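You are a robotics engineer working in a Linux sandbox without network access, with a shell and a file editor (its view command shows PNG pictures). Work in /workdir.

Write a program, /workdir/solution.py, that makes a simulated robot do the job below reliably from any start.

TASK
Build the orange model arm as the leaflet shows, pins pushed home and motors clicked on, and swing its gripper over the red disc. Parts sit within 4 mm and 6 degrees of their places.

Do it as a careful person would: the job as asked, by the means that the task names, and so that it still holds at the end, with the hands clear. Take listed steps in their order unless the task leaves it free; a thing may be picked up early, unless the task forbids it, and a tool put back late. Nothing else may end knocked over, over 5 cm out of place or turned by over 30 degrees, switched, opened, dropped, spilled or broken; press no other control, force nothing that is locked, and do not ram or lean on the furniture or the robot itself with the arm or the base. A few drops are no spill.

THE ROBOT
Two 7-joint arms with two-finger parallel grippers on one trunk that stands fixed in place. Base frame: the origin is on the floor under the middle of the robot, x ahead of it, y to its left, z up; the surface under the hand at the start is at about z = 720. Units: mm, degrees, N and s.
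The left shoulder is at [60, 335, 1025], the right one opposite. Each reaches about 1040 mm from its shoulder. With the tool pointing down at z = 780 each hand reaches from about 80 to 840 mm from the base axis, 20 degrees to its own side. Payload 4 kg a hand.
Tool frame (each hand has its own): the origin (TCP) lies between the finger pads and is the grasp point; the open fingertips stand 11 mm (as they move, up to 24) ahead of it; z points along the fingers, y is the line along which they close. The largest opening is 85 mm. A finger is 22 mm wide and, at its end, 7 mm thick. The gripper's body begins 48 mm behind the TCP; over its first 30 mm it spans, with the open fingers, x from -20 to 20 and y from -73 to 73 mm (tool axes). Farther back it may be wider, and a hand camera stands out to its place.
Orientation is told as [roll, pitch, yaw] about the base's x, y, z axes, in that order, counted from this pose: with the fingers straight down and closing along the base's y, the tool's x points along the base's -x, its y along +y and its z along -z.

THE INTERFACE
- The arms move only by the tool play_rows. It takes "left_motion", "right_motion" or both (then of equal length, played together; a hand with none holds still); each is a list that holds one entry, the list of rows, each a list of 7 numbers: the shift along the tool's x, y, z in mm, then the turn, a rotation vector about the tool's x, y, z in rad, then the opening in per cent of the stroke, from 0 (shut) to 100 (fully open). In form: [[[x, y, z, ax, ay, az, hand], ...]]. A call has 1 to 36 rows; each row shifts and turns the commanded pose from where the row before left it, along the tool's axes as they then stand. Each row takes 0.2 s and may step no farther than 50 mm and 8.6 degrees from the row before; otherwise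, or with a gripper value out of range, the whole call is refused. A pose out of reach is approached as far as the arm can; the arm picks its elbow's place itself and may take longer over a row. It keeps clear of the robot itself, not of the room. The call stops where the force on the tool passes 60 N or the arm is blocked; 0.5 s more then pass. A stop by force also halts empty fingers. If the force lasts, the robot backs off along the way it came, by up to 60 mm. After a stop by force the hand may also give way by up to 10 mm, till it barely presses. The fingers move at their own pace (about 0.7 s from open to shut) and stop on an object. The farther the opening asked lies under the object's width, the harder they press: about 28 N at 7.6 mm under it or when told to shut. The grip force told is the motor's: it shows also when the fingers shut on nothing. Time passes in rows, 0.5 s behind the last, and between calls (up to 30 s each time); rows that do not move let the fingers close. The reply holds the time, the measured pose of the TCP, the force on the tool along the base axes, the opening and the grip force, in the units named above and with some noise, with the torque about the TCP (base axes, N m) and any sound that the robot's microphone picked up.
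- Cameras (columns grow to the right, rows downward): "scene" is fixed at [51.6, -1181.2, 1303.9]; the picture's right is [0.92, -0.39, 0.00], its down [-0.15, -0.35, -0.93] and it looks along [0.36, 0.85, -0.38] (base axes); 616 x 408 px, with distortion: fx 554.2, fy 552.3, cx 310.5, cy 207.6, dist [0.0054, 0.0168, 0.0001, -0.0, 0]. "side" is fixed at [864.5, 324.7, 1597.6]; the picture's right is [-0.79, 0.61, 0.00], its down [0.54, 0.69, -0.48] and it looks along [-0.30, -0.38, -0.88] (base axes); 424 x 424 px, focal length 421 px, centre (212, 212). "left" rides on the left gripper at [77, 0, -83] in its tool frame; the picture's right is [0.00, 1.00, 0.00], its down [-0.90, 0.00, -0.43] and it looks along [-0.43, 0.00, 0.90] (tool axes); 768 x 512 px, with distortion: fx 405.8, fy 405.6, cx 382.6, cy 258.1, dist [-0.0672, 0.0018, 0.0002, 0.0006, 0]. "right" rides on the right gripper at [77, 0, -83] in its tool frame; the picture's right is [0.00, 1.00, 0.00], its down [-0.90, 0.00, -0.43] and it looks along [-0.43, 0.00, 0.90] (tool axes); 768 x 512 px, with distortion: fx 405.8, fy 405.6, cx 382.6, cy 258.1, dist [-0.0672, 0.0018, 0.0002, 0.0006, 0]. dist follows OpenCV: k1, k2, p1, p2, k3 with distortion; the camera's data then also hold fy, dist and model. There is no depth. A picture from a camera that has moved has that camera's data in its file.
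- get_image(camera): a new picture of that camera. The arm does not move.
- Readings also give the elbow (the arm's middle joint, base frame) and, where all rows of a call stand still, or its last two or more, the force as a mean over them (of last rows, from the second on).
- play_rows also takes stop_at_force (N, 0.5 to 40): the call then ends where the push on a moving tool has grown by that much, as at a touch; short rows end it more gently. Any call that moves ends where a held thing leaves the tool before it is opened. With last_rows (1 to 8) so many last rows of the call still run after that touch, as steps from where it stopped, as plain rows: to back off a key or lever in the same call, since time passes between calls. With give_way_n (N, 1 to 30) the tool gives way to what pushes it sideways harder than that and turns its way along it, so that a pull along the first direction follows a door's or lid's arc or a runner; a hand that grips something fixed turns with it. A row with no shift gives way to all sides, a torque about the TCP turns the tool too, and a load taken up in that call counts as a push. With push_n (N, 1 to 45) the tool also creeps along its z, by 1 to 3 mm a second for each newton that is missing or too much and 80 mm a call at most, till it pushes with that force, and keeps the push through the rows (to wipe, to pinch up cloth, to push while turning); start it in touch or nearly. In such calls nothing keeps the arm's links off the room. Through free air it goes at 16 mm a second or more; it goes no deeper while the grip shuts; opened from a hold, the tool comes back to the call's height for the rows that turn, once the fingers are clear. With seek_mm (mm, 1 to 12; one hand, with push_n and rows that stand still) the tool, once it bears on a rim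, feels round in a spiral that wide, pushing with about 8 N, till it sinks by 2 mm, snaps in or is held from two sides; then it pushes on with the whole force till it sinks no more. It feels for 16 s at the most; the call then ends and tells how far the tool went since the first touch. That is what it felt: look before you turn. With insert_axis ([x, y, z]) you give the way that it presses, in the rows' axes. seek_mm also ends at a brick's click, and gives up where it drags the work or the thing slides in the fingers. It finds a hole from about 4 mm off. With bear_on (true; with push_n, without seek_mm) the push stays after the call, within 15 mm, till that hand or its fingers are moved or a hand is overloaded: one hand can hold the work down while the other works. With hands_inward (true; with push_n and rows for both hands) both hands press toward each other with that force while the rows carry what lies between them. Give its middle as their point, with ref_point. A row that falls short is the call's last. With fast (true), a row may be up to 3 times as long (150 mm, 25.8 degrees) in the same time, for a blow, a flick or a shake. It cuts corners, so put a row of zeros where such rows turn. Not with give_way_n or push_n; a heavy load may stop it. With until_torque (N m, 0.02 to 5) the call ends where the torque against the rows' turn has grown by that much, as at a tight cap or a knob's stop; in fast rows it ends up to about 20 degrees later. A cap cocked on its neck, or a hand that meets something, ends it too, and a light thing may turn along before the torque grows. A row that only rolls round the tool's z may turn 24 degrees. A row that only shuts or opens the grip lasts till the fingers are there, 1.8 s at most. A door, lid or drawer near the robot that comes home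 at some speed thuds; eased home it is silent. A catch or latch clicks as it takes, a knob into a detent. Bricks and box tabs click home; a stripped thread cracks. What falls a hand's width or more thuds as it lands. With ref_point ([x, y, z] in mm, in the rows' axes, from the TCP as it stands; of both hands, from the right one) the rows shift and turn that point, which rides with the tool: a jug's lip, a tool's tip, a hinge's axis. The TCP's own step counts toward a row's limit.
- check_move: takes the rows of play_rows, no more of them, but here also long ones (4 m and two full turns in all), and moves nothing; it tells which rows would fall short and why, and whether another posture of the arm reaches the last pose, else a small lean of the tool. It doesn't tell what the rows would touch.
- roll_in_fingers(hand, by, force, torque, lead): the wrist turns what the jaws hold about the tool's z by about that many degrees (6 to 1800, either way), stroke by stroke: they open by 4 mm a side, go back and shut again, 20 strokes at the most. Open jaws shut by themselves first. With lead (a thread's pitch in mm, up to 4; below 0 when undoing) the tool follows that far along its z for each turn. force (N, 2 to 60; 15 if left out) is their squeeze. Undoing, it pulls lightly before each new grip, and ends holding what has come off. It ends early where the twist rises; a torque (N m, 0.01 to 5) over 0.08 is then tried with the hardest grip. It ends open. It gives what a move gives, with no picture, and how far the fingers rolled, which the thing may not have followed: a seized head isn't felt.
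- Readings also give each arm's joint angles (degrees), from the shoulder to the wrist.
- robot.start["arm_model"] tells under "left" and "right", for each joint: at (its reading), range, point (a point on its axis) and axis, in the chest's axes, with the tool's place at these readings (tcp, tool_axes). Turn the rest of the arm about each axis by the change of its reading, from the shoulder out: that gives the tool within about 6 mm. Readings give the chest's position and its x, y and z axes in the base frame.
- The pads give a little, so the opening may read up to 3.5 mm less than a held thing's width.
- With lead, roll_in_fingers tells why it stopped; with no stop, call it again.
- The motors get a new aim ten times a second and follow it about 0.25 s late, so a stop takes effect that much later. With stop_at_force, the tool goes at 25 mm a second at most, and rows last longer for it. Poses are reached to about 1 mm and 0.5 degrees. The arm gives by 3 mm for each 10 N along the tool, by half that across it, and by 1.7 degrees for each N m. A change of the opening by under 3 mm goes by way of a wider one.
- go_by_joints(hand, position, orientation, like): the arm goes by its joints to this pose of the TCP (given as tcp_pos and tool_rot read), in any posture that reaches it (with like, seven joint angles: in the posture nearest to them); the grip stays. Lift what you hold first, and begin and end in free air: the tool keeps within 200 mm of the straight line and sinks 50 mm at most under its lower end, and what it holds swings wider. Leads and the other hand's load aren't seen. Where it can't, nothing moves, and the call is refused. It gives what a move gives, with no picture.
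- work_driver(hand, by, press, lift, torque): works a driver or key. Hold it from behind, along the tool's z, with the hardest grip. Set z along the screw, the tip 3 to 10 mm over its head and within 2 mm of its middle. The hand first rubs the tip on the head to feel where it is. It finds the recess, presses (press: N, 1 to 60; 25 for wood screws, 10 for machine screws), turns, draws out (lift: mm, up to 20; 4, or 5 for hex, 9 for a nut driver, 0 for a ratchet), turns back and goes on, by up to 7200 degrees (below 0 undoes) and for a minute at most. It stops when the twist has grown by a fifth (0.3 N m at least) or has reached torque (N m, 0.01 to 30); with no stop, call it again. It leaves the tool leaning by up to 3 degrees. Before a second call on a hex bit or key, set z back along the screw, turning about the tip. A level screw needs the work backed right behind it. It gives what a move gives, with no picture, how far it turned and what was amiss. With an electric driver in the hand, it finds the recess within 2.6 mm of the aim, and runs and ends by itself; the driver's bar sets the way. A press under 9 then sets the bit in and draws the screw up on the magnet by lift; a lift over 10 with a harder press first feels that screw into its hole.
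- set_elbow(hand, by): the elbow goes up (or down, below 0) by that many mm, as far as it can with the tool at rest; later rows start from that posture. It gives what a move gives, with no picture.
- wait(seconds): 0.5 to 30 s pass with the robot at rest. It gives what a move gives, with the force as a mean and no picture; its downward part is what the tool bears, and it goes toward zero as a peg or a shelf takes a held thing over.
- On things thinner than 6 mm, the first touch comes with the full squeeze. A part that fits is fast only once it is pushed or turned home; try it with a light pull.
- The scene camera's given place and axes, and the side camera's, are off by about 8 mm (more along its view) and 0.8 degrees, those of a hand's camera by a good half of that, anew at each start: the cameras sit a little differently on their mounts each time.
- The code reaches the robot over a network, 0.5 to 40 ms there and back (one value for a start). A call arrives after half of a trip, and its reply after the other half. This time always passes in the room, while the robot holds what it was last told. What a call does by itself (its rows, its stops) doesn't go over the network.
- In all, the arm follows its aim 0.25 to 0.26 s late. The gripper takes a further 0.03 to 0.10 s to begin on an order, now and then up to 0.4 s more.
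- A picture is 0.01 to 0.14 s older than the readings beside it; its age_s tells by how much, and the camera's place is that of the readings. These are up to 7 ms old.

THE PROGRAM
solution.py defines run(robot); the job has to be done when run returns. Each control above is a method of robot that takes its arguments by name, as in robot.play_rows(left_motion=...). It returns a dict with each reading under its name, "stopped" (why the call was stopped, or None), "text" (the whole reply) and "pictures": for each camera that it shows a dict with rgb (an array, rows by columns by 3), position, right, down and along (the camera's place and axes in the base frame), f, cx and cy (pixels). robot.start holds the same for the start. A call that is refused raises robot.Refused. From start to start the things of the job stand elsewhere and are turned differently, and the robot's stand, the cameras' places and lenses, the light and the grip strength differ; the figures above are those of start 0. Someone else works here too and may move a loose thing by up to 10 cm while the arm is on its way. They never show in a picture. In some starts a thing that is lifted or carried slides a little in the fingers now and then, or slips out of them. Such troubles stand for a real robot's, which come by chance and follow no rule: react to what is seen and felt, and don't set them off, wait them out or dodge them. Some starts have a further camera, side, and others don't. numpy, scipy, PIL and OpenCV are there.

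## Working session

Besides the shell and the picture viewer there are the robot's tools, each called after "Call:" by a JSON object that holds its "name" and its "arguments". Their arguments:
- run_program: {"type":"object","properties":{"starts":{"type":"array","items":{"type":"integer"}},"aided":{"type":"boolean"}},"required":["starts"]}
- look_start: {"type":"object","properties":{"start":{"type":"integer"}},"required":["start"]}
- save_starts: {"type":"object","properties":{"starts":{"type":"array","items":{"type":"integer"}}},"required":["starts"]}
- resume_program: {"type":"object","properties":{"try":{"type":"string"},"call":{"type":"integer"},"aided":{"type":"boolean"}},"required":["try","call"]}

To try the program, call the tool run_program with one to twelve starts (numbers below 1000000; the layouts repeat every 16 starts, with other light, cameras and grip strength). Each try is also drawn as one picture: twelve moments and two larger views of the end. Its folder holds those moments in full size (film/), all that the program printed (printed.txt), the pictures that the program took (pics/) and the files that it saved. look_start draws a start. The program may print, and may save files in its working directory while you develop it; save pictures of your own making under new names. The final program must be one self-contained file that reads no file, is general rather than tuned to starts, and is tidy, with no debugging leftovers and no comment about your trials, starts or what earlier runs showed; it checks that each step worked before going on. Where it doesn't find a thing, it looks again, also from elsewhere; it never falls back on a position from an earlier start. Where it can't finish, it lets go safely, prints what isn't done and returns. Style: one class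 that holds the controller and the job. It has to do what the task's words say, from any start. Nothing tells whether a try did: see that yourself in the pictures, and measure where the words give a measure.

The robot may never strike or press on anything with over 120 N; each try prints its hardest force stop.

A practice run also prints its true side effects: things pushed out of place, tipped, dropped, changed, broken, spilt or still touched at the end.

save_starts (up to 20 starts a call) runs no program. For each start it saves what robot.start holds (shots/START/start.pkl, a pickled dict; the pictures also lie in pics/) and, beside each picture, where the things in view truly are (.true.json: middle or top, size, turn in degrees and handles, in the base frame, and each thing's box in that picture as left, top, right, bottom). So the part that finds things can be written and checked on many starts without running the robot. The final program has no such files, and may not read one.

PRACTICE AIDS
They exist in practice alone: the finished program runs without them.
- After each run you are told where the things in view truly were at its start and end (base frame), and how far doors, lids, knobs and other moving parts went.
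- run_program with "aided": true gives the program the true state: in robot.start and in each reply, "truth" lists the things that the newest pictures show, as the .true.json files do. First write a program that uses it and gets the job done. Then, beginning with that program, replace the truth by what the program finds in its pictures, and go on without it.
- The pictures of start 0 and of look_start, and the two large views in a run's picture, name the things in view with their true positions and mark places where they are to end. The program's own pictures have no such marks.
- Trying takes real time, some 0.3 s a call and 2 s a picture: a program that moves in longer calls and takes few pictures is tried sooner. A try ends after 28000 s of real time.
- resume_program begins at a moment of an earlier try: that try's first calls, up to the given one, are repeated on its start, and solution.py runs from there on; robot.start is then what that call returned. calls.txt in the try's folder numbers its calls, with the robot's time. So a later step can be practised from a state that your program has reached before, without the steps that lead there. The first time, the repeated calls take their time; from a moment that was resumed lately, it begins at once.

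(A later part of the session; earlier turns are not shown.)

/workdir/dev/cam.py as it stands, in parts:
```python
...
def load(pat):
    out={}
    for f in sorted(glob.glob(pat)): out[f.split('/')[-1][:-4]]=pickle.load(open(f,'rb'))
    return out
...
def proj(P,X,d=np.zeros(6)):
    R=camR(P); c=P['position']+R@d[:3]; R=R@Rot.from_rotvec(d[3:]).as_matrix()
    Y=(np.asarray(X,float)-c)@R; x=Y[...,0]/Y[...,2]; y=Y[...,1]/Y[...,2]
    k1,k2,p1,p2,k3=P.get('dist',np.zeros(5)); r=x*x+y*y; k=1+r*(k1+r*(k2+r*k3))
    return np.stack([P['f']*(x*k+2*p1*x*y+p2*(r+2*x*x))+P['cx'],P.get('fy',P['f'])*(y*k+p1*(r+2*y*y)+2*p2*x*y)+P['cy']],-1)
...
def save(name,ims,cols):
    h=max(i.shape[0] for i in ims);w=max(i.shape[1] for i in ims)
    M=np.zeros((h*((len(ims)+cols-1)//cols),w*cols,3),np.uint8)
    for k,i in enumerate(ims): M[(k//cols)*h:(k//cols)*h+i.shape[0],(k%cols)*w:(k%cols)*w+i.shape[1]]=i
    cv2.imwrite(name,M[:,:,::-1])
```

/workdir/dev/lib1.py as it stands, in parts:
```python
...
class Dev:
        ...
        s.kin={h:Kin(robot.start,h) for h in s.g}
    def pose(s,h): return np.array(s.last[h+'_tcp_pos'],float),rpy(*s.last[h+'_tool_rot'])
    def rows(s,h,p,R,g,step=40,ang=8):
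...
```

View /workdir/v/a.png

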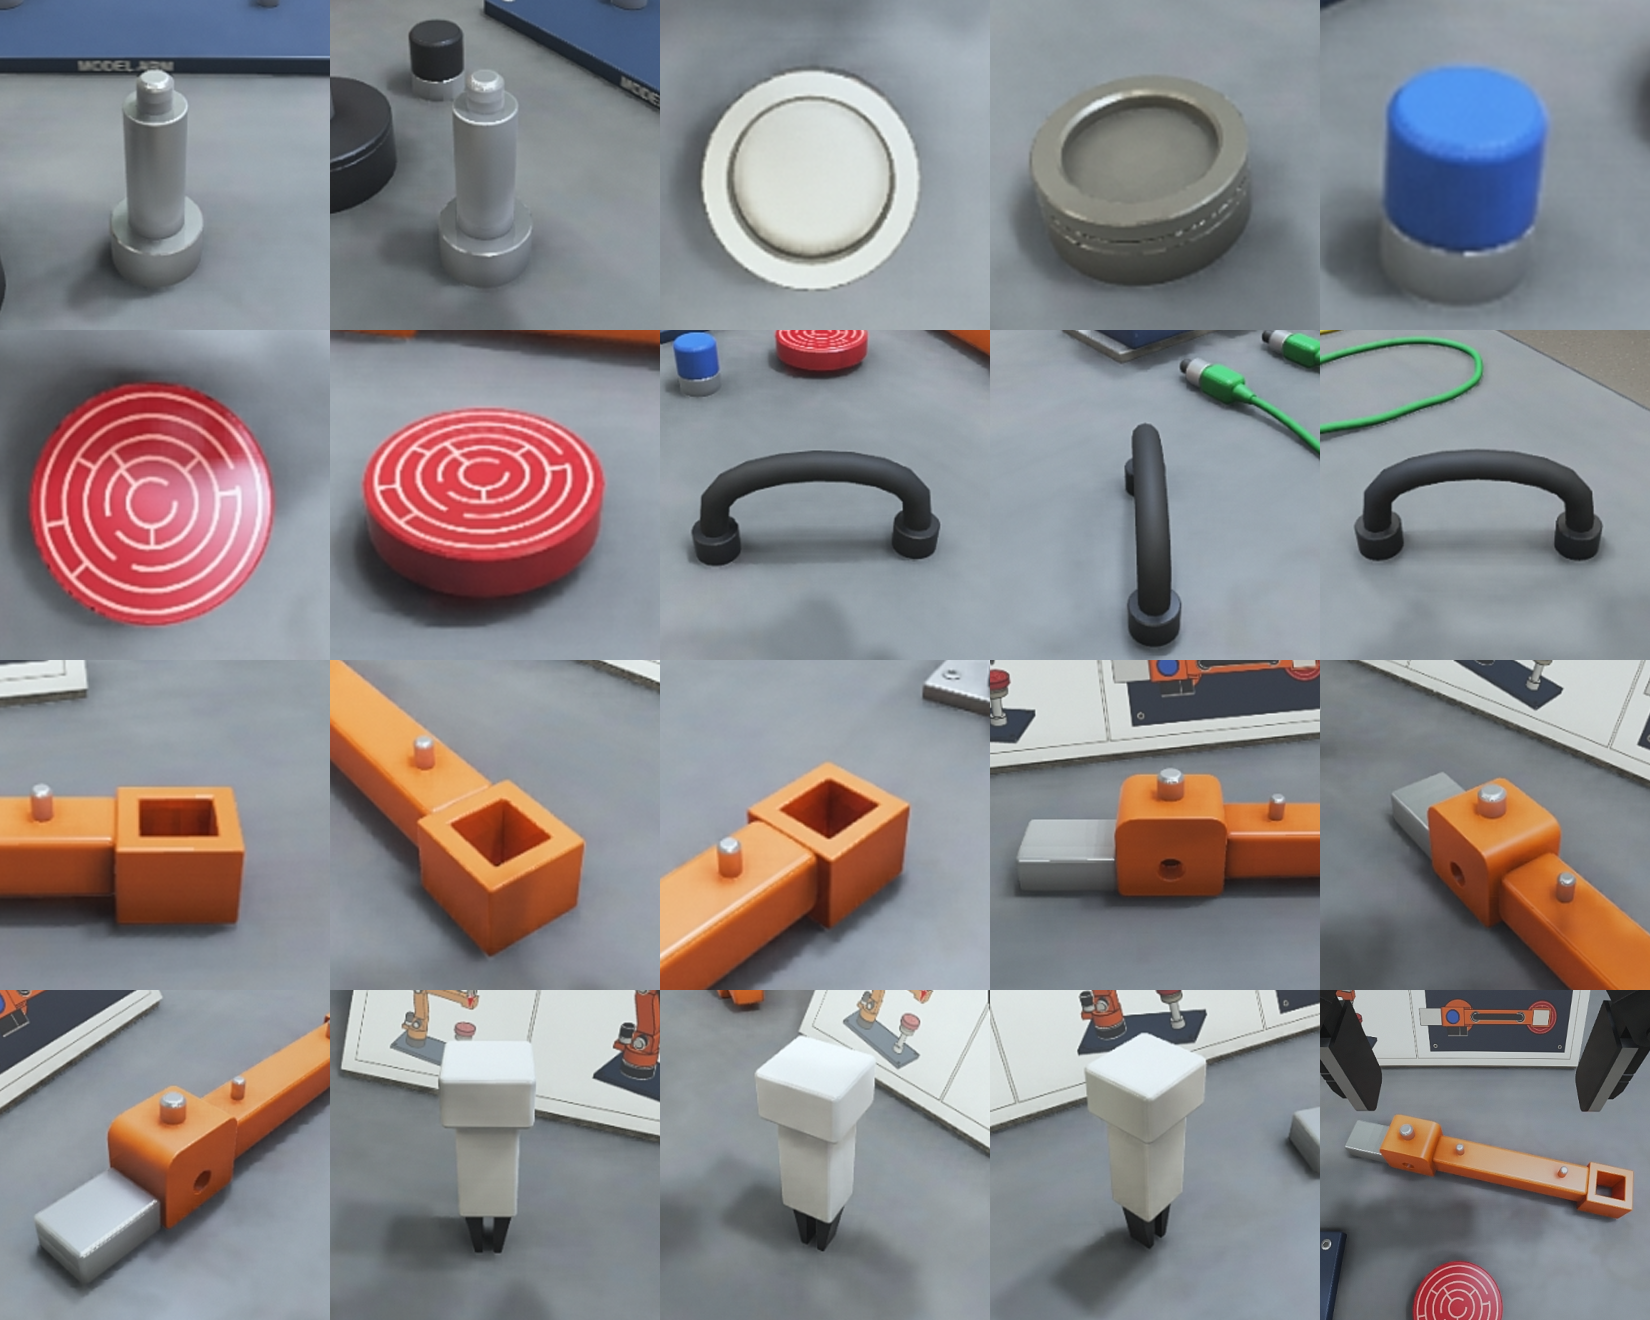

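```bash
cd /workdir
cd dev; cat > t1.py <<'E'
from cam import *
D=load('/workdir/runs/005_start0/*.pkl')
# screw blobs -> bundle adjust left mount
from scipy.optimize import least_squares
def ortho(P,x0,x1,y0,y1,z,k=3,d=np.zeros(6)):
    ys,xs=np.meshgrid(np.arange(y1,y0,-1/k),np.arange(x1,x0,-1/k))
    uv=proj(P,np.stack([xs,ys,np.full_like(xs,z)],-1),d).astype(np.float32)
    return cv2.remap(P['rgb'],uv[...,0],uv[...,1],cv2.INTER_CUBIC)
G=np.array([[518,63,728],[622,63,728],[518,-175,728],[622,-175,728.]])
save('/workdir/v/a.png',[ortho(D[k],490,650,-210,100,728,2.5) for k in ('plate_left_0','plate_left_3','plate_left_5','plate_left_7')],2)
E
python3 t1.py
```

```text
(no output)
```

View /workdir/v/a.png

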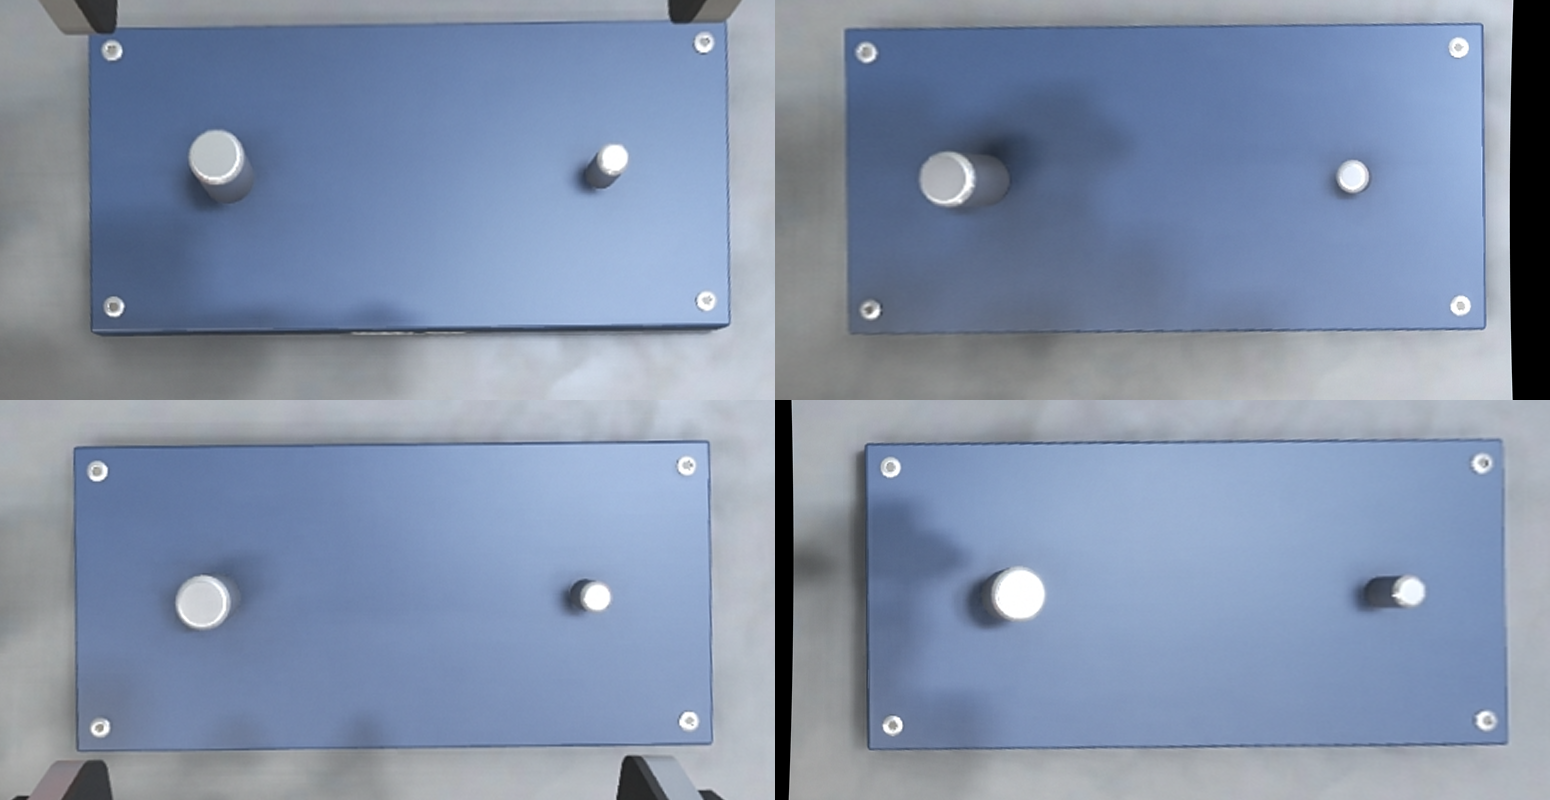

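```bash
mkdir -p /workdir/src; cd /workdir/src; cat > a_geometry.py <<'E'
import itertools
from types import SimpleNamespace

import cv2
import numpy as np
from scipy.spatial import ConvexHull
from scipy.spatial.transform import Rotation

X, Y, Z = np.eye(3)


# ---------------------------------------------------------------- rigid poses (4 x 4, mm)

def unit(v):
    v = np.asarray(v, float)
    return v / np.maximum(np.linalg.norm(v, axis=-1, keepdims=True), 1e-12)


def pose(place=(0, 0, 0), axes=None):
    T = np.eye(4)
    T[:3, 3] = place
    if axes is not None:
        T[:3, :3] = axes
    return T


def shift(x=0.0, y=0.0, z=0.0):
    return pose((x, y, z))


def turn(axis, degrees):
    return pose(axes=Rotation.from_rotvec(unit(axis) * np.radians(degrees)).as_matrix())


def inverse(T):
    return pose(-T[:3, :3].T @ T[:3, 3], T[:3, :3].T)


def apply(T, points):
    return np.asarray(points, float) @ T[:3, :3].T + T[:3, 3]


def from_step(step):
    """The pose of a shift (mm) and a rotation vector (rad)."""
    return pose(step[:3], Rotation.from_rotvec(step[3:6]).as_matrix())


def to_step(T):
    return np.r_[T[:3, 3], Rotation.from_matrix(T[:3, :3]).as_rotvec()]


def apart(A, B):
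    """Distance (mm) and angle (degrees) between two poses."""
    step = to_step(inverse(A) @ B)
    return np.linalg.norm(step[:3]), np.degrees(np.linalg.norm(step[3:]))


def angle(a, b):
    return np.degrees(np.arccos(np.clip(unit(a) @ unit(b), -1, 1)))


def aligned(a, b):
    """The least rotation that takes direction a to direction b."""
    axis = np.cross(a, b)
    if np.linalg.norm(axis) < 1e-9:
        axis = np.cross(a, X if abs(unit(a)[0]) < 0.9 else Y)
    return turn(axis, angle(a, b))


def heading(v):
    return np.degrees(np.arctan2(v[1], v[0]))


# ---------------------------------------------------------------- shapes made of convex solids

def solid(points, paint, creased=True):
    """A convex solid: its face planes and its edges with the normals on either side."""
    points = np.asarray(points, float)
    hull = ConvexHull(points)
    normals = hull.equations[:, :3]
    face, corner = np.nonzero(hull.neighbors > np.arange(len(normals))[:, None])
    other = hull.neighbors[face, corner]
    bend = np.sum(normals[face] * normals[other], 1)
    keep = bend < 0.99999
    face, corner, other, bend = face[keep], corner[keep], other[keep], bend[keep]
    ends = [points[hull.simplices[face, (corner + k) % 3]] for k in (1, 2)]
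    crease = np.select([bend < 0.5, bend < 0.75], [1.0, 0.25]) * creased
    planes = hull.equations[np.unique(hull.equations.round(4), axis=0, return_index=True)[1]]
    middle = (points.min(0) + points.max(0)) / 2
    return SimpleNamespace(planes=planes, points=points[hull.vertices], faces=points[hull.simplices], paint=paint,
                           middle=middle, radius=np.linalg.norm(points - middle, axis=1).max(),
                           edges=np.stack(ends + [normals[face], normals[other]], 1), crease=crease)


def block(xs, ys, zs, paint, bevel=0.0):
    corners = np.array(list(itertools.product(xs, ys, zs)), float)
    if bevel:
        out = np.sign(corners - corners.mean(0))
        ball = unit([v for v in itertools.product((0, 1), repeat=3) if any(v)])
        corners = (corners[:, None] + bevel * out[:, None] * (ball - 1)).reshape(-1, 3)
    return solid(corners, paint)


def circle(radius, z=0.0, at=(0, 0)):
    a = np.linspace(0, 2 * np.pi, 32 if radius > 13 else 20 if radius > 4.5 else 12, endpoint=False)
    radius = radius * 2 / (1 + np.cos(a[1] / 2))
    return np.c_[at[0] + radius * np.cos(a), at[1] + radius * np.sin(a), np.full(len(a), float(z))]


def drum(radius, zs, paint, top=0.0, foot=0.0, at=(0, 0)):
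    """An upright cylinder whose upper and lower rims may be rounded."""
    rim = circle(radius)
    rings = []
    for z, bevel, way in ((zs[0], foot, 1), (zs[1], top, -1)):
        for a in np.radians([0, 45, 90] if bevel else [0]):
            rings.append(rim * (1 - bevel * (1 - np.cos(a)) / radius) + (*at, z + way * bevel * (1 - np.sin(a))))
    return solid(np.vstack(rings), paint)


def slab(profile, ys, paint):
    """A profile in x and z, drawn out along y."""
    return solid([(x, y, z) for x, z in profile for y in ys], paint)


def arched(xs, zs, top, foot=0.0):
    """A rectangular profile with rounded upper and lower corners."""
    return [(x - sx * r * (1 - np.cos(a)), z - sz * r * (1 - np.sin(a)))
            for x, sx in zip(xs, (-1, 1)) for z, sz, r in zip(zs, (-1, 1), (foot, top))
            for a in np.linspace(0, np.pi / 2, 5 if r else 1)]


def mark(loop, normal):
    """A closed line on a face: the rim of a hole, a screw head, a change of colour."""
    loop = np.asarray(loop, float)
    normals = np.tile(normal, (len(loop), 1))
    return np.stack([loop, np.roll(loop, -1, 0), normals, normals], 1)


def window(xs, ys, z, way=1):
    return mark([(xs[0], ys[0], z), (xs[1], ys[0], z), (xs[1], ys[1], z), (xs[0], ys[1], z)], way * Z)


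def bore(radius, x, z, half_width):
    """Both rims of a hole along y."""
    return np.vstack([mark(circle(radius, y, (x, z))[:, [0, 2, 1]], np.sign(y) * Y)
                      for y in (-half_width, half_width)])


def shape(solids, marks=()):
    edges = [s.edges for s in solids] + list(marks)
    owner = np.concatenate([np.full(len(e), k if k < len(solids) else -1) for k, e in enumerate(edges)])
    crease = np.concatenate([s.crease for s in solids] + [np.ones(len(m)) for m in marks])
    points = np.vstack([s.points for s in solids])
    middle = (points.min(0) + points.max(0)) / 2
    return SimpleNamespace(solids=solids, edges=np.vstack(edges), owner=owner, crease=crease, points=points,
                           middle=middle, radius=np.linalg.norm(points - middle, axis=1).max())


def hidden(form, points, eye, owner=None, margin=-0.1):
    """Which points the shape, grown by the margin, hides from the eye."""
    covered = np.zeros(len(points), bool)
    rays = eye - points
    lengths = np.linalg.norm(rays, axis=1)
    rays = rays / lengths[:, None]
    for k, s in enumerate(form.solids):
        offset = s.middle - points
        along = np.clip(np.sum(offset * rays, 1), 0, lengths)
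        near = ~covered & (np.sum((offset - along[:, None] * rays) ** 2, 1) < (s.radius + 2 * abs(margin)) ** 2)
        if owner is not None:
            near &= owner != k
        if near.any():
            height = points[near] @ s.planes[:, :3].T + s.planes[:, 3] - margin
            slope = rays[near] @ s.planes[:, :3].T + 1e-9
            t = -height / slope
            enter = np.maximum(np.where(slope < 0, t, -np.inf).max(1), 0)
            covered[near] = enter < np.minimum(np.where(slope > 0, t, np.inf).min(1), lengths[near])
    return covered


def outline(form, eye, spacing):
    """Evenly spaced points on the edges of a shape that are seen from the eye."""
    a, b, n1, n2 = form.edges.transpose(1, 0, 2)
    sight = eye - (a + b) / 2
    front1, front2 = np.sum(n1 * sight, 1) > 0, np.sum(n2 * sight, 1) > 0
    rim = front1 != front2
    sight = unit(sight)
    grazing = np.clip(np.minimum(np.sum(n1 * sight, 1), np.sum(n2 * sight, 1)) * 5 - 0.5, 0, 1)
    weight = np.where(rim, 1.0, form.crease * grazing)
    seen = np.nonzero(weight > 0)[0]
    lengths = np.linalg.norm(np.cross(b[seen] - a[seen], sight[seen]), axis=1) + 1e-9
    ends = np.cumsum(lengths)
    stations = np.arange(spacing / 2, ends[-1], spacing)
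    k = np.searchsorted(ends, stations)
    edge = seen[k]
    points = b[edge] + ((ends[k] - stations) / lengths[k])[:, None] * (a[edge] - b[edge])
    shown = ~hidden(form, points, eye, form.owner[edge])
    edge = edge[shown]
    return SimpleNamespace(points=points[shown], along=unit(b[edge] - a[edge]), outward=n1[edge] + n2[edge],
                           rim=rim[edge], weight=weight[edge], owner=form.owner[edge])
E
cat > c_vision.py <<'E'


# ---------------------------------------------------------------- pictures

def make_view(picture):
    """A picture with its lens and the camera pose that came with it."""
    axes = np.array([picture["right"], picture["down"], picture["along"]], float).T
    rgb = np.asarray(picture["rgb"], np.float32)
    camera = pose(picture["position"], Rotation.from_matrix(axes).as_matrix())
    return SimpleNamespace(image=cv2.GaussianBlur(rgb, (0, 0), 0.6), told=camera, camera=camera, screens=[],
                           focal=np.array([picture["f"], picture.get("fy", picture["f"])], float),
                           centre=np.array([picture["cx"], picture["cy"]], float),
                           dist=np.array(picture.get("dist", np.zeros(5)), float))


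def pixels(view, points):
    """Where points given in the camera's axes fall in the picture; far outside if they are out of view."""
    depth = np.maximum(points[..., 2], 1.0)
    x, y = points[..., 0] / depth, points[..., 1] / depth
    k1, k2, p1, p2, k3 = view.dist
    r2 = x * x + y * y
    scale = np.where(r2 < 2.2, 1 + r2 * (k1 + r2 * (k2 + r2 * k3)), 2.0)
    bent = np.stack([x * scale + 2 * p1 * x * y + p2 * (r2 + 2 * x * x),
                     y * scale + p1 * (r2 + 2 * y * y) + 2 * p2 * x * y], -1)
    return np.where(points[..., 2:] > 20, np.clip(bent * view.focal + view.centre, -2e4, 2e4), -2e4)


def inside(view, uv, border=3):
    height, width = view.image.shape[:2]
    return np.all((uv >= border) & (uv <= (width - 1 - border, height - 1 - border)), -1)


def sample(image, uv):
    flat = np.asarray(uv, np.float32).reshape(-1, 2)
    count = len(flat)
    flat = np.pad(flat, ((0, 256 - count % 256), (0, 0))).reshape(-1, 256, 2)
    values = cv2.remap(image, flat, None, cv2.INTER_LINEAR, borderMode=cv2.BORDER_REPLICATE)
    return values.reshape(-1, *image.shape[2:])[:count].reshape(uv.shape[:-1] + image.shape[2:])


def trace(view, form, T, others=(), spacing=4.0):
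    """The visible edge points of a shape at pose T, with their pixels and outward normals in the picture."""
    C = inverse(view.camera) @ T
    eye = inverse(C)[:3, 3]
    distance = np.linalg.norm(eye - form.middle)
    line = outline(form, eye, max(spacing * distance / view.focal[0], form.radius / 50))
    uv = pixels(view, apply(C, line.points))
    keep = inside(view, uv)
    for other, place, margin in list(view.screens) + [(f, P, 0.0) for f, P in others]:
        if keep.any():
            D = inverse(place) @ T
            keep[keep] = ~hidden(other, apply(D, line.points[keep]), apply(D, eye), margin=margin or -0.1)
    line = SimpleNamespace(**{name: value[keep] for name, value in vars(line).items()})
    line.uv, line.local, line.C = uv[keep], apply(C, line.points), C
    along = unit(pixels(view, apply(C, line.points + 0.2 * line.along)) - line.uv)
    normal = np.c_[-along[:, 1], along[:, 0]]
    outward = np.sum((pixels(view, apply(C, line.points + 0.2 * line.outward)) - line.uv) * normal, 1)
    line.normal = normal * np.where(outward < 0, -1, 1)[:, None]
    return line


def find_edges(view, line, reach):
    """For each edge point, the offset (pixels) and strength of the likeliest edge across it."""
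    offsets = np.arange(-reach - 1.5, reach + 1.6, 0.5)
    along = line.normal[:, ::-1] * (1, -1)
    across = line.uv[:, None] + offsets[:, None] * line.normal[:, None]
    profile = sum(sample(view.image, across + k * along[:, None]) for k in (-1.2, 0, 1.2)) / 3
    slope = np.sqrt(np.mean((profile[:, 2:] - profile[:, :-2]) ** 2, 2))
    before, here, after = slope[:, :-2], slope[:, 1:-1], slope[:, 2:]
    offsets = offsets[2:-2]
    merit = ((here >= before) & (here > after)) * here / (here + 12) * np.exp(-0.7 * (offsets / reach) ** 2)
    rows, best = np.arange(len(merit)), merit.argmax(1)
    before, here, after = before[rows, best], here[rows, best], after[rows, best]
    found = merit[rows, best] > 0
    fine = np.clip(0.25 * (after - before) / np.maximum(2 * here - before - after, 1e-6), -0.5, 0.5)
    return offsets[best] + fine * found, here * found


def edge_equations(view, line, reach):
    """Offsets of the edges, their weights, and their slopes by the shape's pose and by the camera's."""
    offset, strength = find_edges(view, line, reach)
    x, y, z = line.local.T
    nx, ny = (line.normal * view.focal).T
    push = np.c_[nx, ny, -(nx * x + ny * y) / z] / z[:, None]
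    own = push @ line.C[:3, :3]
    return SimpleNamespace(offset=offset, strength=strength, weight=line.weight * np.clip((strength - 1.5) / 6, 0, 1),
                           by_shape=np.c_[own, np.cross(line.points, own)],
                           by_camera=-np.c_[push, np.cross(line.local, push)])


def robust_step(slopes, offset, weight, information, pull, scale):
    """One step of a least-squares fit that ignores stray edges. Returns it with its information matrix."""
    step = np.zeros(len(information))
    for _ in range(5):
        w = weight / (1 + ((offset - slopes @ step) / scale) ** 2) ** 2 / (0.6 + scale) ** 2
        normal = slopes.T @ (w[:, None] * slopes) + information
        step = np.linalg.solve(normal, slopes.T @ (w * offset) + information @ pull)
    return step, normal
E
cat > ../dev/models.py <<'E'
import sys; sys.path.insert(0,'/workdir/src')
exec(open('/workdir/src/a_geometry.py').read()); exec(open('/workdir/src/c_vision.py').read())
import json,os
def plate(d):
    return shape([block((d.x0,d.x1),(-d.w,d.w),(0,d.t),'navy',d.b),drum(d.r1,(d.t,d.h1),'steel',d.b1),drum(d.r2,(d.t,d.h2),'steel',d.b2,at=(d.L,0))],
      [mark(circle(d.rs,d.t+.5,(x,y)),Z) for x in(d.x0+d.e,d.x1-d.e) for y in(-d.w+d.e,d.w-d.e)])
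def stand(d):
    S=[block((-d.la,d.la),(-d.lb,d.lb),(0,d.lh),'steel'),block((d.tx-d.ta,d.tx+d.ta),(-d.tb,d.tb),(0,d.th),'steel'),
       block((d.la,d.tx-d.ta),(-d.bw,d.bw),(0,d.bh),'steel'),block((d.cx-d.cw,d.cx+d.cw),(d.bw,d.ry0),(0,d.ch),'steel'),
       block((d.rx-d.rw,d.rx+d.rw),(d.ry0,d.ry1),(0,d.rh),'steel')]
    S+=[block((d.rx+s*35+t*d.g-d.gw,d.rx+s*35+t*d.g+d.gw),(d.ry0,d.ry1),(d.rh,d.gh),'steel') for s in(-1,1) for t in(-1,1)]
    return shape(S,[window((-d.sa,d.sa),(-d.sb,d.sb),d.lh),window((d.tx-d.ua,d.tx+d.ua),(-d.ub,d.ub),d.th)])
def pedestal(d): return shape([drum(d.r,(0,d.h),'black',d.b),drum(d.r1,(d.h,d.h1),'steel',d.b1)])
def post(d): return shape([drum(d.r,(0,d.h),'steel',.5),drum(d.r1,(d.h,d.h1),'steel',.5),drum(d.r2,(d.h1,d.h2),'steel',d.b2)])
def cradle(d): return shape([drum(d.r,(0,d.h),'steel',d.b)],[mark(circle(d.r1,d.h),Z)])
def disc(d): return shape([drum(d.r,(d.h0,d.h),'red',d.b,.5),drum(d.r0,(0,d.h0),'red')])
def motor(d): return shape([drum(d.r,(0,d.h),'steel',.5),drum(d.r1,(d.h,d.h1),'black',d.b)])
bmotor=motor
def pin(d): return shape([drum(d.r,(-d.h,0),'black',d.b,d.b0),drum(d.r1,(0,d.h1),'steel',d.b1)])
def turret(d):
    return shape([drum(d.r,(0,d.h),'orange',.5),slab(arched((d.x0,d.x1),(d.h,d.h1),d.b),(-d.w,d.w),'orange'),
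      block((d.tx,-24),(-d.tw,d.tw),(d.tz0,d.tz1),'orange',d.tb),drum(d.sr,(d.tz1,d.sh),'steel',1,at=(d.sx,0))],
      [window((d.cx-d.sa,d.cx+d.sa),(-d.sb,d.sb),d.h1),bore(d.pr,d.cx,d.pz,d.w)])
def lower(d):
    S=[];M=[]
    ball=unit([v for v in itertools.product((-1,0,1),repeat=3) if any(v)])*d.b
    def piece(prof): return solid((np.array([(x,y,z) for x,z in prof for y in(-d.w+d.b,d.w-d.b)])[:,None]+ball).reshape(-1,3),'orange',False)
    a=d.a-d.b
    S.append(piece([(d.o-a,-d.k),(d.o+a,-d.k),(-d.o-a,d.k),(-d.o+a,d.k)]))
    for s in(1,-1):
        S.append(piece([(s*d.o+t*a,-s*z) for t in(-1,1) for z in(d.k,d.h-d.b)]))
        S.append(block((s*d.o-d.ta,s*d.o+d.ta),(-d.tb,d.tb),sorted((-s*(d.h-2),-s*(d.L1 if s>0 else d.L2))),'orange',d.tbv))
        M.append(bore(d.pr,s*d.o,-s*(d.p1 if s>0 else d.p2),d.tb))
    return shape(S,M)
def forearm(d):
    return shape([slab(arched((-d.a,d.a),(0,d.h),d.b,d.b0),(-d.w,d.w),'orange'),block((d.cx,-d.a+2),(-d.cw,d.cw),(d.cz0,d.cz1),'steel',d.cb),
      block((d.a-3,d.L-d.ea+3),(-d.bw,d.bw),(d.bz0,d.bz1),'orange',d.bb),block((d.L-d.ea,d.L+d.ea),(-d.eb,d.eb),(d.ez0,d.ez1),'orange',d.ebv),
      drum(d.sr,(d.h,d.sh),'steel',1),drum(d.gr,(d.bz1,d.gh),'steel',1,at=(d.g1,0)),drum(d.gr,(d.bz1,d.gh),'steel',1,at=(d.g2,0))],
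      [window((d.L-d.sa,d.L+d.sa),(-d.sb,d.sb),d.ez1),bore(d.pr,0,d.pz,d.w)])
def gripper(d):
    return shape([block((-d.a,d.a),(-d.b,d.b),(d.z2,d.h),'white',d.bv),block((-d.sa,d.sa),(-d.sb,d.sb),(d.z1,d.z2+1),'white',d.sbv)]+
      [slab([(s*d.f0,0),(s*d.f1,0),(s*d.f2,d.z1),(s*d.f0,d.z1)],(-d.fw,d.fw),'black') for s in(-1,1)])
def conduit(d):
    S=[drum(d.r,(0,d.h),'black',.5,at=(s*d.L,0)) for s in(-1,1)]
    a=np.linspace(0,np.pi,11); path=np.r_[[[d.L,0,d.h]],np.c_[d.L*np.cos(a),0*a,d.z0+d.e*np.sin(a)],[[-d.L,0,d.h]]]
    tg=unit(np.gradient(path,axis=0)); rings=[apply(pose(p)@aligned(Z,t),circle(d.t)) for p,t in zip(path,tg)]
    return shape(S+[solid(np.vstack(rings[k:k+2]),'black',False) for k in range(len(rings)-1)])
DIM=dict(
 plate=dict(x0=-54,x1=200,w=60.5,t=8,b=.8,r1=10,h1=28,b1=1.5,r2=6,h2=22,b2=1.5,L=147,rs=3.8,e=9),
 stand=dict(la=22,lb=19,lh=26,tx=90,ta=19,tb=19,th=70,bw=11,bh=5,cx=47,cw=7,ch=4,ry0=90,ry1=118,rx=47,rw=45,rh=16,g=7,gw=2,gh=20,sa=10.5,sb=8,ua=11,ub=11),
 pedestal=dict(r=29,h=26,b=1.5,r1=8,h1=46,b1=1.5),post=dict(r=15,h=16,r1=9.5,h1=59,r2=5,h2=69,b2=1.5),
 cradle=dict(r=23,h=19.5,b=1,r1=17),disc=dict(r=29,h0=5,h=19,b=1,r0=16),motor=dict(r=12,h=11,r1=11.5,h1=30,b=2),bmotor=dict(r=12,h=11,r1=11.5,h1=30,b=2),
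 pin=dict(r=11,h=17,b=.5,b0=1.5,r1=4,h1=31,b1=2),
 turret=dict(r=29,h=22,x0=-15,x1=23,h1=56,b=6,w=16,tx=-46,tw=12,tz0=10,tz1=22,tb=1.2,sr=4,sh=30,sx=-33,cx=4,sa=10.5,sb=7.5,pr=4.6,pz=43),
 lower=dict(w=14,b=2,a=16,o=7,k=28,h=40,ta=10,tb=7,L1=63.5,L2=63.5,tbv=1.2,pr=4.6,p1=53,p2=53),
 forearm=dict(a=19,h=37,b=6,b0=3,w=16,cx=-54,cw=14,cz0=3,cz1=19,cb=2,L=161,ea=15,eb=15,bw=12,bz0=3,bz1=25,bb=2,ez0=0,ez1=27,ebv=.5,sr=4,sh=45,gr=2.5,gh=32,g1=39,g2=117,sa=10,sb=10,pr=4.6,pz=12),
 gripper=dict(a=14,b=13,z2=62,h=80,bv=1.5,sa=10,sb=9,z1=20,sbv=1.2,f0=2,f1=5,f2=8,fw=4),
 conduit=dict(r=9,h=12,L=39,z0=22,e=18,t=5.5))
if os.path.exists('/workdir/dev/dims.json'):
    for k,v in json.load(open('/workdir/dev/dims.json')).items(): DIM[k].update({a:b for a,b in v.items() if a in DIM[k]})
def build(n,**kw): return globals()[n](SimpleNamespace(**{**DIM[n],**kw}))
E
cat > ../dev/fitlib.py <<'E'
from models import *
import cam
from scipy.spatial import cKDTree
def finger_screen(w=85):
    return shape([block((-13,13),sorted((s*(w/2-1),s*(w/2+35))),(-60,13),'black') for s in(-1,1)])
FS=finger_screen()
def views(pat):
    V={}
    for k,P in cam.load(pat).items():
        v=make_view(P); v.hand=P['cam']; v.name=k; v.rgb=P['rgb']; v.last=P['last']
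        v.tool=pose(P['last'][v.hand+'_tcp_pos'],Rotation.from_euler('xyz',P['last'][v.hand+'_tool_rot'],degrees=True).as_matrix()@np.diag([-1,1,-1]))
        v.screens=[(FS,v.tool,1.0)]; V[k]=v
    return V
def solve(V,items,mount,free_mount=False,reaches=(8,5,3,2,2),verbose=True):
    """items: dict key->ns(name,T,sig,views,free(list of dims),others)"""
    for reach in reaches:
        for v in V.values(): v.camera=v.told@mount[v.hand]
        col={};n=12
        for k,it in items.items(): col[k]=n; n+=6+len(it.free)
        info=np.zeros(n); info[:12]=np.tile(1/np.array([8,8,8,.03,.03,.03])**2,2) if free_mount else 1e12
        rows=[];off=[];w=[];tag=[]; pull=np.zeros(n)
        for k,it in items.items():
            f=build(it.name); c=col[k]; info[c:c+6]=1/np.array(it.sig)**2; info[c+6:c+6+len(it.free)]=getattr(it,'damp',3.)
            alt=[build(it.name,**{p:DIM[it.name][p]+.3}) for p in it.free]
            for vn in it.views:
                v=V[vn]; l=trace(v,f,it.T,getattr(it,'others',()))
                if len(l.uv)<5: continue
                e=edge_equations(v,l,reach); J=np.zeros((len(l.uv),n)); J[:,c:c+6]=e.by_shape
                h=0 if v.hand=='left' else 6; J[:,h:h+6]=e.by_camera
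                eye=inverse(l.C)[:3,3]
                def dist(g):
                    o=outline(g,eye,.25); uv=pixels(v,apply(l.C,o.points)); t=unit(pixels(v,apply(l.C,o.points+.1*o.along))-uv)
                    dd,i=cKDTree(np.c_[uv,o.owner*50]).query(np.c_[l.uv,l.owner*50]); nn=np.c_[-t[i,1],t[i,0]]; cs=np.sum(nn*l.normal,1)
                    return np.where((dd<2.5)&(abs(cs)>.8),np.sum((uv[i]-l.uv)*nn,1)*np.sign(cs),0)
                for j,g in enumerate(alt): J[:,c+6+j]=dist(g)/.3
                rows.append(J);off.append(e.offset);w.append(e.weight);tag+=[(k,vn)]*len(J)
        J=np.vstack(rows);off=np.concatenate(off);w=np.concatenate(w)
        st,N=robust_step(J,off,w,np.diag(info),pull,reach/2.5)
        for h,o in(('left',0),('right',6)): mount[h]=mount[h]@from_step(st[o:o+6])
        for k,it in items.items():
            c=col[k]; it.T=it.T@from_step(st[c:c+6])
            for j,p in enumerate(it.free): DIM[it.name][p]=round(DIM[it.name][p]+float(np.clip(st[c+6+j],-2,2)),2)
    for v in V.values(): v.camera=v.told@mount[v.hand]
    r=off-J@st; tag=np.array(tag); sd=np.sqrt(np.diag(np.linalg.inv(N)))
    if verbose:
        if free_mount:
            for h in mount: s=to_step(mount[h]); print(h,s[:3].round(2),np.degrees(s[3:]).round(2))
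        for k,it in items.items():
            m=tag[:,0]==k
            print(k,it.T[:3,3].round(2),Rotation.from_matrix(it.T[:3,:3]).as_euler('xyz',degrees=True).round(2),'med',np.median(abs(r[m&(w>.5)])).round(2),'inl',np.mean(abs(r[m&(w>.1)])<.8).round(2),{p:DIM[it.name][p] for p in it.free})
    return r,tag,w
def overlay(v,forms,c,r,size=400):
    uv=pixels(v,apply(inverse(v.camera),c)); s=r*v.focal[0]/apply(inverse(v.camera),c)[2]; k=size/(2*s)
    M=np.array([[-k,0,size/2+k*uv[0]],[0,-k,size/2+k*uv[1]]])
    im=cv2.warpAffine(v.rgb,M,(size,size),flags=cv2.INTER_CUBIC)
    for f,T in forms:
        l=trace(v,f,T,spacing=2.5)
        for p,rim in zip(l.uv@M[:,:2].T+M[:,2],l.rim): cv2.circle(im,tuple(int(round(x*8)) for x in p),7,(0,255,0) if rim else (0,255,255),-1,cv2.LINE_AA,3)
    return im
def savedims(): json.dump(DIM,open('/workdir/dev/dims.json','w'))
E
cd ../dev; cat > t2.py <<'E'
from fitlib import *
import pickle,time
V=views('/workdir/runs/005_start0/*.pkl')
mount={'left':np.eye(4),'right':np.eye(4)}
def seen(c,m=20):
    return [k for k,v in V.items() if inside(v,pixels(v,apply(inverse(v.camera),c)),m)]
it=SimpleNamespace(name='plate',T=shift(559,8,720)@turn(Z,-89.5),sig=[10,10,3,.01,.01,.1],views=[k for k in V if k.startswith(('plate','stud'))],free=[])
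t=time.time()
solve(V,{'plate':it},mount,True,(14,10,8,5,3)); print(time.time()-t)
it.free=list(DIM['plate'])
it.free.remove('t')
solve(V,{'plate':it},mount,True,(4,3,2,2))
it.views=[k for k in V if k in seen([560,-60,728],-50)]; print(len(it.views)); it.free=[]
solve(V,{'plate':it},mount,True,(12,8,5,3))
it.free=list(DIM['plate'])
r,tag,w=solve(V,{'plate':it},mount,True,(3,2,2))
print(' '.join(f"{k}:{np.median(abs(r[(tag[:,1]==k)&(w>.5)])):.2f}" for k in it.views if ((tag[:,1]==k)&(w>.5)).any()))
pickle.dump((mount,it.T),open('cal.pkl','wb')); savedims()
E
python3 t2.py
```

```text
left [ 1.86 -6.25  7.18] [0.26 0.18 0.9 ]
right [0. 0. 0.] [0. 0. 0.]
plate [563.12  12.75 712.49] [  0.42  -0.3  -90.24] med 0.58 inl 0.54 {}
0.3746218681335449
left [ 1.4  -7.46  8.72] [0.05 0.22 0.53]
right [0. 0. 0.] [0. 0. 0.]
plate [562.82  12.35 712.1 ] [-8.000e-02 -6.200e-01 -8.991e+01] med 0.34 inl 0.7 {'x0': -53.36, 'x1': 198.04, 'w': 60.33, 'b': -0.18, 'r1': 10.16, 'h1': 27.83, 'b1': 1.74, 'r2': 5.74, 'h2': 21.95, 'b2': 1.76, 'L': 147.17, 'rs': 3.94, 'e': 8.64}
29
left [ 3.25 -6.5   5.03] [-0.09 -0.15  0.82]
right [-0.26  2.88 -2.75] [ 0.48 -0.44  0.14]
plate [570.24  12.43 716.13] [  2.96  -0.28 -90.25] med 1.0 inl 0.41 {}
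left [ 1.9  -7.59  5.1 ] [-0.34  0.13  0.54]
right [ 0.08  1.87 -3.09] [ 0.25 -0.41 -0.04]
plate [570.87  13.   716.76] [  2.13  -0.25 -90.21] med 0.59 inl 0.55 {'x0': -52.71, 'x1': 198.42, 'w': 62.1, 't': 7.84, 'b': 0.02, 'r1': 9.75, 'h1': 28.32, 'b1': 1.51, 'r2': 4.98, 'h2': 21.46, 'b2': 2.26, 'L': 147.09, 'rs': 3.16, 'e': 9.09}
cond_right_2:0.65 cradle_right_0:2.05 cradle_right_2:0.45 disc_right_0:1.19 disc_right_1:1.70 disc_right_2:1.00 foreA_right_2:0.86 foreB_right_2:0.70 fore_right_3:0.90 grip_right_2:1.44 ped_left_0:0.32 ped_left_1:0.65 ped_left_2:0.25 ped_left_3:0.26 pins_left_5:2.14 pins_left_6:0.85 pins_left_7:0.81 plate_left_0:0.64 plate_left_1:0.30 plate_left_3:0.98 plate_left_4:0.59 plate_left_5:0.58 plate_left_7:1.27 post_right_1:0.62 post_right_2:0.21 sock_left_6:0.91 stud_left_0:0.64 stud_left_1:0.25 stud_left_2:0.91
```

```bash
cd /workdir/dev; rm dims.json; cat > t3.py <<'E'
from fitlib import *
from scipy.optimize import least_squares
V=views('/workdir/runs/005_start0/*.pkl')
T0=shift(559,8,720)@turn(Z,-89.5)
G=apply(T0,[(x,y,8.5) for x in(-45,191) for y in(-51.5,51.5)])
obs=[]
for k,v in V.items():
    g=v.rgb.astype(np.float32)[:,:,0]
    for j,p in enumerate(G):
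        L=apply(inverse(v.camera),p); uv=pixels(v,L)
        if not inside(v,uv,25): continue
        if hidden(FS,apply(inverse(v.tool),[p]),apply(inverse(v.tool),v.camera[:3,3]),margin=3)[0]: continue
        s=3.8*v.focal[0]/L[2]
        b=cv2.GaussianBlur(g,(0,0),s*.55)-cv2.GaussianBlur(g,(0,0),s*1.2)
        R=int(2.2*s); x,y=uv.astype(int)
        if not inside(v,uv,R+2): continue
        W=b[y-R:y+R+1,x-R:x+R+1]; iy,ix=np.unravel_index(W.argmax(),W.shape); cx,cy=x-R+ix,y-R+iy
        r=int(s*1.4)+1; W=g[cy-r:cy+r+1,cx-r:cx+r+1]
        if W.shape!=(2*r+1,2*r+1): continue
        W=cv2.resize(W,None,fx=4,fy=4,interpolation=cv2.INTER_CUBIC); m=(W>(np.median(W[0])+np.percentile(W,95))/2).astype(np.uint8)
        cs=cv2.findContours(m,cv2.RETR_EXTERNAL,cv2.CHAIN_APPROX_NONE)[0]; c=max(cs,key=cv2.contourArea); M=cv2.moments(cv2.convexHull(c))
        if b[cy,cx]<15 or M['m00']==0: continue
        obs.append((k,j,np.array([(M['m10']/M['m00']+.5)/4-.5+cx-r,(M['m01']/M['m00']+.5)/4-.5+cy-r])))
print(len(obs))
def res(x):
    out=[]
    for k,j,uv in obs:
        v=V[k]; m=x[:6] if v.hand=='left' else x[6:12]
        w=copy(v); f=x[24+(v.hand=='right')]
        w.focal=v.focal*(1+f*FF)
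        out.append(pixels(w,apply(inverse(v.told@from_step(m*[1,1,1,.01,.01,.01])),G[j]+x[12+3*j:15+3*j]))-uv)
    return np.r_[np.ravel(out),x*.01]
from copy import copy
for FF in (0,.01):
    s=least_squares(res,np.zeros(26),loss='soft_l1',f_scale=.3); np.set_printoptions(suppress=True,linewidth=150)
    print(s.x[:12].round(2),s.x[24:].round(2)); print((G+s.x[12:24].reshape(4,3)).round(2))
    r=s.fun[:-26].reshape(-1,2); print('median',np.median(np.hypot(*r.T)))
last=None
for (k,j,uv),e in zip(obs,r):
    if k!=last: print('\n',k,end=' '); last=k
    print(j,e.round(1),end=' ')
E
python3 t3.py
```

```text
30
[16.95 14.89 -6.14  3.62 -4.31 -2.14  5.2  -6.68 -9.79 -2.38 -0.28 -0.13] [0. 0.]
[[ 508.73   50.65  730.38]
 [ 614.14   57.57  744.52]
 [ 507.63 -177.43  735.93]
 [ 615.51 -176.53  733.56]]
median 4.383337112496739
[ 14.13   9.1  -19.43   2.2   -3.21  -1.77   2.02 -11.48  -5.75  -2.51  -0.1   -0.04] [7.81 0.98]
[[ 508.78   49.9   725.06]
 [ 616.02   56.57  738.74]
 [ 513.91 -179.72  727.99]
 [ 619.23 -176.22  725.7 ]]
median 5.088879483286819

 cond_right_2 1 [-3.1  2.9] 3 [ 1.1 -2.7] 
 cradle_right_2 1 [-10.6   9.8] 2 [ 2.9 -1.2] 3 [ 0.1 -1. ] 
 disc_right_1 3 [-6.9 -0.3] 
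 disc_right_2 2 [ 7.7 -0.8] 3 [-0.1  0.2] 
 foreB_right_2 3 [-0.4  2.2] 
 fore_right_3 3 [0.1 0.5] 
 ped_left_3 0 [0.1 7.2] 1 [-0.3 -2.6] 2 [5.  0.1] 3 [6.  8.1] 
 pins_left_1 1 [-10.7  29.5] 
 pins_left_6 1 [ 6.5 -0.6] 
 pins_left_7 1 [-16.8   0.1] 2 [-0.  -0.1] 
 plate_left_1 2 [0.2 8.1] 
 plate_left_5 1 [-4.4 -0.3] 3 [-3.1  4.9] 
 post_right_2 0 [ 6.8 -6. ] 1 [ 4.  20.7] 2 [-9.3  0.1] 
 sock_left_1 0 [ 5.1 -0. ] 
 sock_left_4 0 [0.3 0. ] 
 sock_left_5 1 [ 0.5 -0.1] 
 sock_left_6 1 [ 0.1 -3.2] 
 stud_left_1 3 [-3.5 -0.2] 
 stud_left_2 1 [-19.9  -7.4] 
```

```bash
cd /workdir/dev; sed -i 's/shift(559,8,720)/shift(578,15,720)/' t2.py t3.py; python3 t3.py; echo; python3 t2.py
```

```text
70
[ 1.72 -3.1   3.54  0.15  0.4   0.98 -3.88  2.3  -5.16 -0.06  0.28 -0.42] [0. 0.]
[[ 525.18   55.01  730.29]
 [ 625.33   55.23  730.33]
 [ 525.51 -175.29  730.38]
 [ 625.6  -175.21  730.5 ]]
median 0.6989660252477645
[ 1.72 -3.22  3.71  0.12  0.4   0.99 -4.09  2.06 -6.43 -0.15  0.38 -0.41] [-0.04  0.63]
[[ 525.18   55.03  730.19]
 [ 625.35   55.23  730.25]
 [ 525.49 -175.25  730.27]
 [ 625.57 -175.16  730.36]]
median 0.6721871843706273

 cond_right_2 1 [ 0.3 -1.4] 2 [0.4 0.1] 3 [0.5 0.6] 
 cradle_right_2 2 [ 0.4 -0.3] 3 [0.  0.2] 
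 disc_right_0 2 [-0.1  0.2] 
 disc_right_1 2 [ 0.  -0.3] 
 disc_right_2 2 [0.  0.1] 3 [0.1 0.4] 
 disc_right_3 2 [-0.6  0.4] 3 [-1.1  0.5] 
 foreB_right_1 3 [ 0.1 -0.7] 
 foreB_right_2 1 [-2.3 -5.6] 3 [-0.1  0.2] 
 foreB_right_3 3 [ 0.9 -0.3] 
 fore_right_1 3 [0.5 0.8] 
 fore_right_2 3 [-0.2  0.1] 
 fore_right_3 3 [-0.   0.2] 
 fore_right_5 2 [-0.8 -0.1] 3 [ 0.  -0.1] 
 grip_right_2 1 [-0.  -0.1] 
 grip_right_3 3 [-0.1 -1.1] 
 ped_left_0 0 [0.4 0.2] 
 ped_left_1 0 [-0.1  1. ] 1 [-0.  -3.4] 
 ped_left_2 0 [0.2 0.8] 
 ped_left_3 0 [-1.   0.1] 2 [ 1.3 -4.8] 3 [-0.2 -3.2] 
 pins_left_1 1 [-17.5  33.9] 
 pins_left_6 1 [-0.3 -0.3] 
 pins_left_7 1 [ 0.1 -0. ] 2 [ 0.2 -1.7] 3 [ 0.4 -2.3] 
 plate_left_0 0 [0.2 0.5] 2 [0.  0.7] 
 plate_left_1 0 [-0.1  0.8] 2 [0.1 0.9] 
 plate_left_3 0 [-0.   0.9] 1 [0. 1.] 2 [-0.1 -0.3] 3 [-0.1 -0.2] 
 plate_left_4 0 [-0.1  0.3] 2 [ 0.1 -0.7] 
 plate_left_5 1 [-0.5 -0.5] 3 [ 0.1 -0.6] 
 plate_left_7 0 [0.6 0.2] 1 [0.5 0.1] 2 [0.4 0.8] 3 [0.6 0.8] 
 post_right_1 3 [-0.4 -4.4] 
 post_right_2 0 [0.7 0.4] 2 [ 0.7 -0.1] 
 sock_left_0 0 [-0.  -0.6] 
 sock_left_1 0 [ 0.1 -0.6] 1 [-32.3  25.3] 
 sock_left_2 1 [ 2. -0.] 
 sock_left_4 0 [ 0.  -0.6] 
 sock_left_5 1 [-0.2  0. ] 
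 sock_left_6 0 [ 0.4 -0.2] 1 [-1.2 -2.5] 
 stud_left_0 0 [-0.2 -0.1] 1 [-0.1 -0. ] 3 [-1.1 -0. ] 
 stud_left_1 0 [-0.6 -0.2] 1 [0.  0.7] 3 [ 0.1 -6.6] 
 stud_left_2 0 [0.2 0.1] 1 [0.1 0. ] 
 turret_left_5 0 [-0.5  0.5] 
left [ 4.56 -4.49  1.64] [-0.05 -0.25  0.99]
right [0. 0. 0.] [0. 0. 0.]
plate [575.71  12.64 719.29] [  0.57   0.   -90.49] med 0.51 inl 0.59 {}
0.4894242286682129
left [ 2.75 -4.26  1.84] [-0.13  0.04  0.84]
right [0. 0. 0.] [0. 0. 0.]
plate [575.65  10.89 719.85] [-2.400e-01 -6.000e-02 -9.027e+01] med 0.25 inl 0.84 {'x0': -54.62, 'x1': 196.4, 'w': 59.94, 'b': -0.55, 'r1': 9.81, 'h1': 28.39, 'b1': 1.81, 'r2': 6.01, 'h2': 21.96, 'b2': 1.51, 'L': 146.94, 'rs': 3.7, 'e': 9.16}
31
left [ 1.82 -4.27  1.53] [-0.14  0.25  0.63]
right [-6.11  1.03 -4.73] [-0.17  0.39 -0.18]
plate [575.32  10.72 720.28] [-2.700e-01 -3.000e-02 -8.997e+01] med 0.44 inl 0.68 {}
left [ 1.79 -4.42  4.03] [-0.18  0.22  0.56]
right [-3.48  1.62 -4.5 ] [-0.12  0.15 -0.29]
plate [575.2   10.3  719.43] [-1.000e-01 -1.000e-02 -8.993e+01] med 0.26 inl 0.82 {'x0': -54.86, 'x1': 195.23, 'w': 60.09, 't': 9.68, 'b': 1.05, 'r1': 9.91, 'h1': 29.29, 'b1': 2.28, 'r2': 5.95, 'h2': 22.68, 'b2': 0.85, 'L': 145.18, 'rs': 3.77, 'e': 9.99}
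cond_right_2:0.11 cradle_right_0:0.18 cradle_right_2:0.24 disc_right_0:0.44 disc_right_1:0.21 disc_right_2:0.34 foreA_right_2:0.16 foreB_right_2:0.10 fore_right_3:0.23 grip_right_2:0.39 ped_left_0:0.20 ped_left_1:0.52 ped_left_2:0.30 ped_left_3:0.29 pins_left_5:0.49 pins_left_6:0.44 pins_left_7:0.38 plate_left_0:0.19 plate_left_1:0.46 plate_left_3:0.21 plate_left_4:0.26 plate_left_5:0.20 plate_left_7:0.22 post_right_1:0.30 post_right_2:0.19 sock_left_5:0.13 sock_left_6:0.30 stud_left_0:0.30 stud_left_1:0.25 stud_left_2:0.16 turret_left_0:0.48
```

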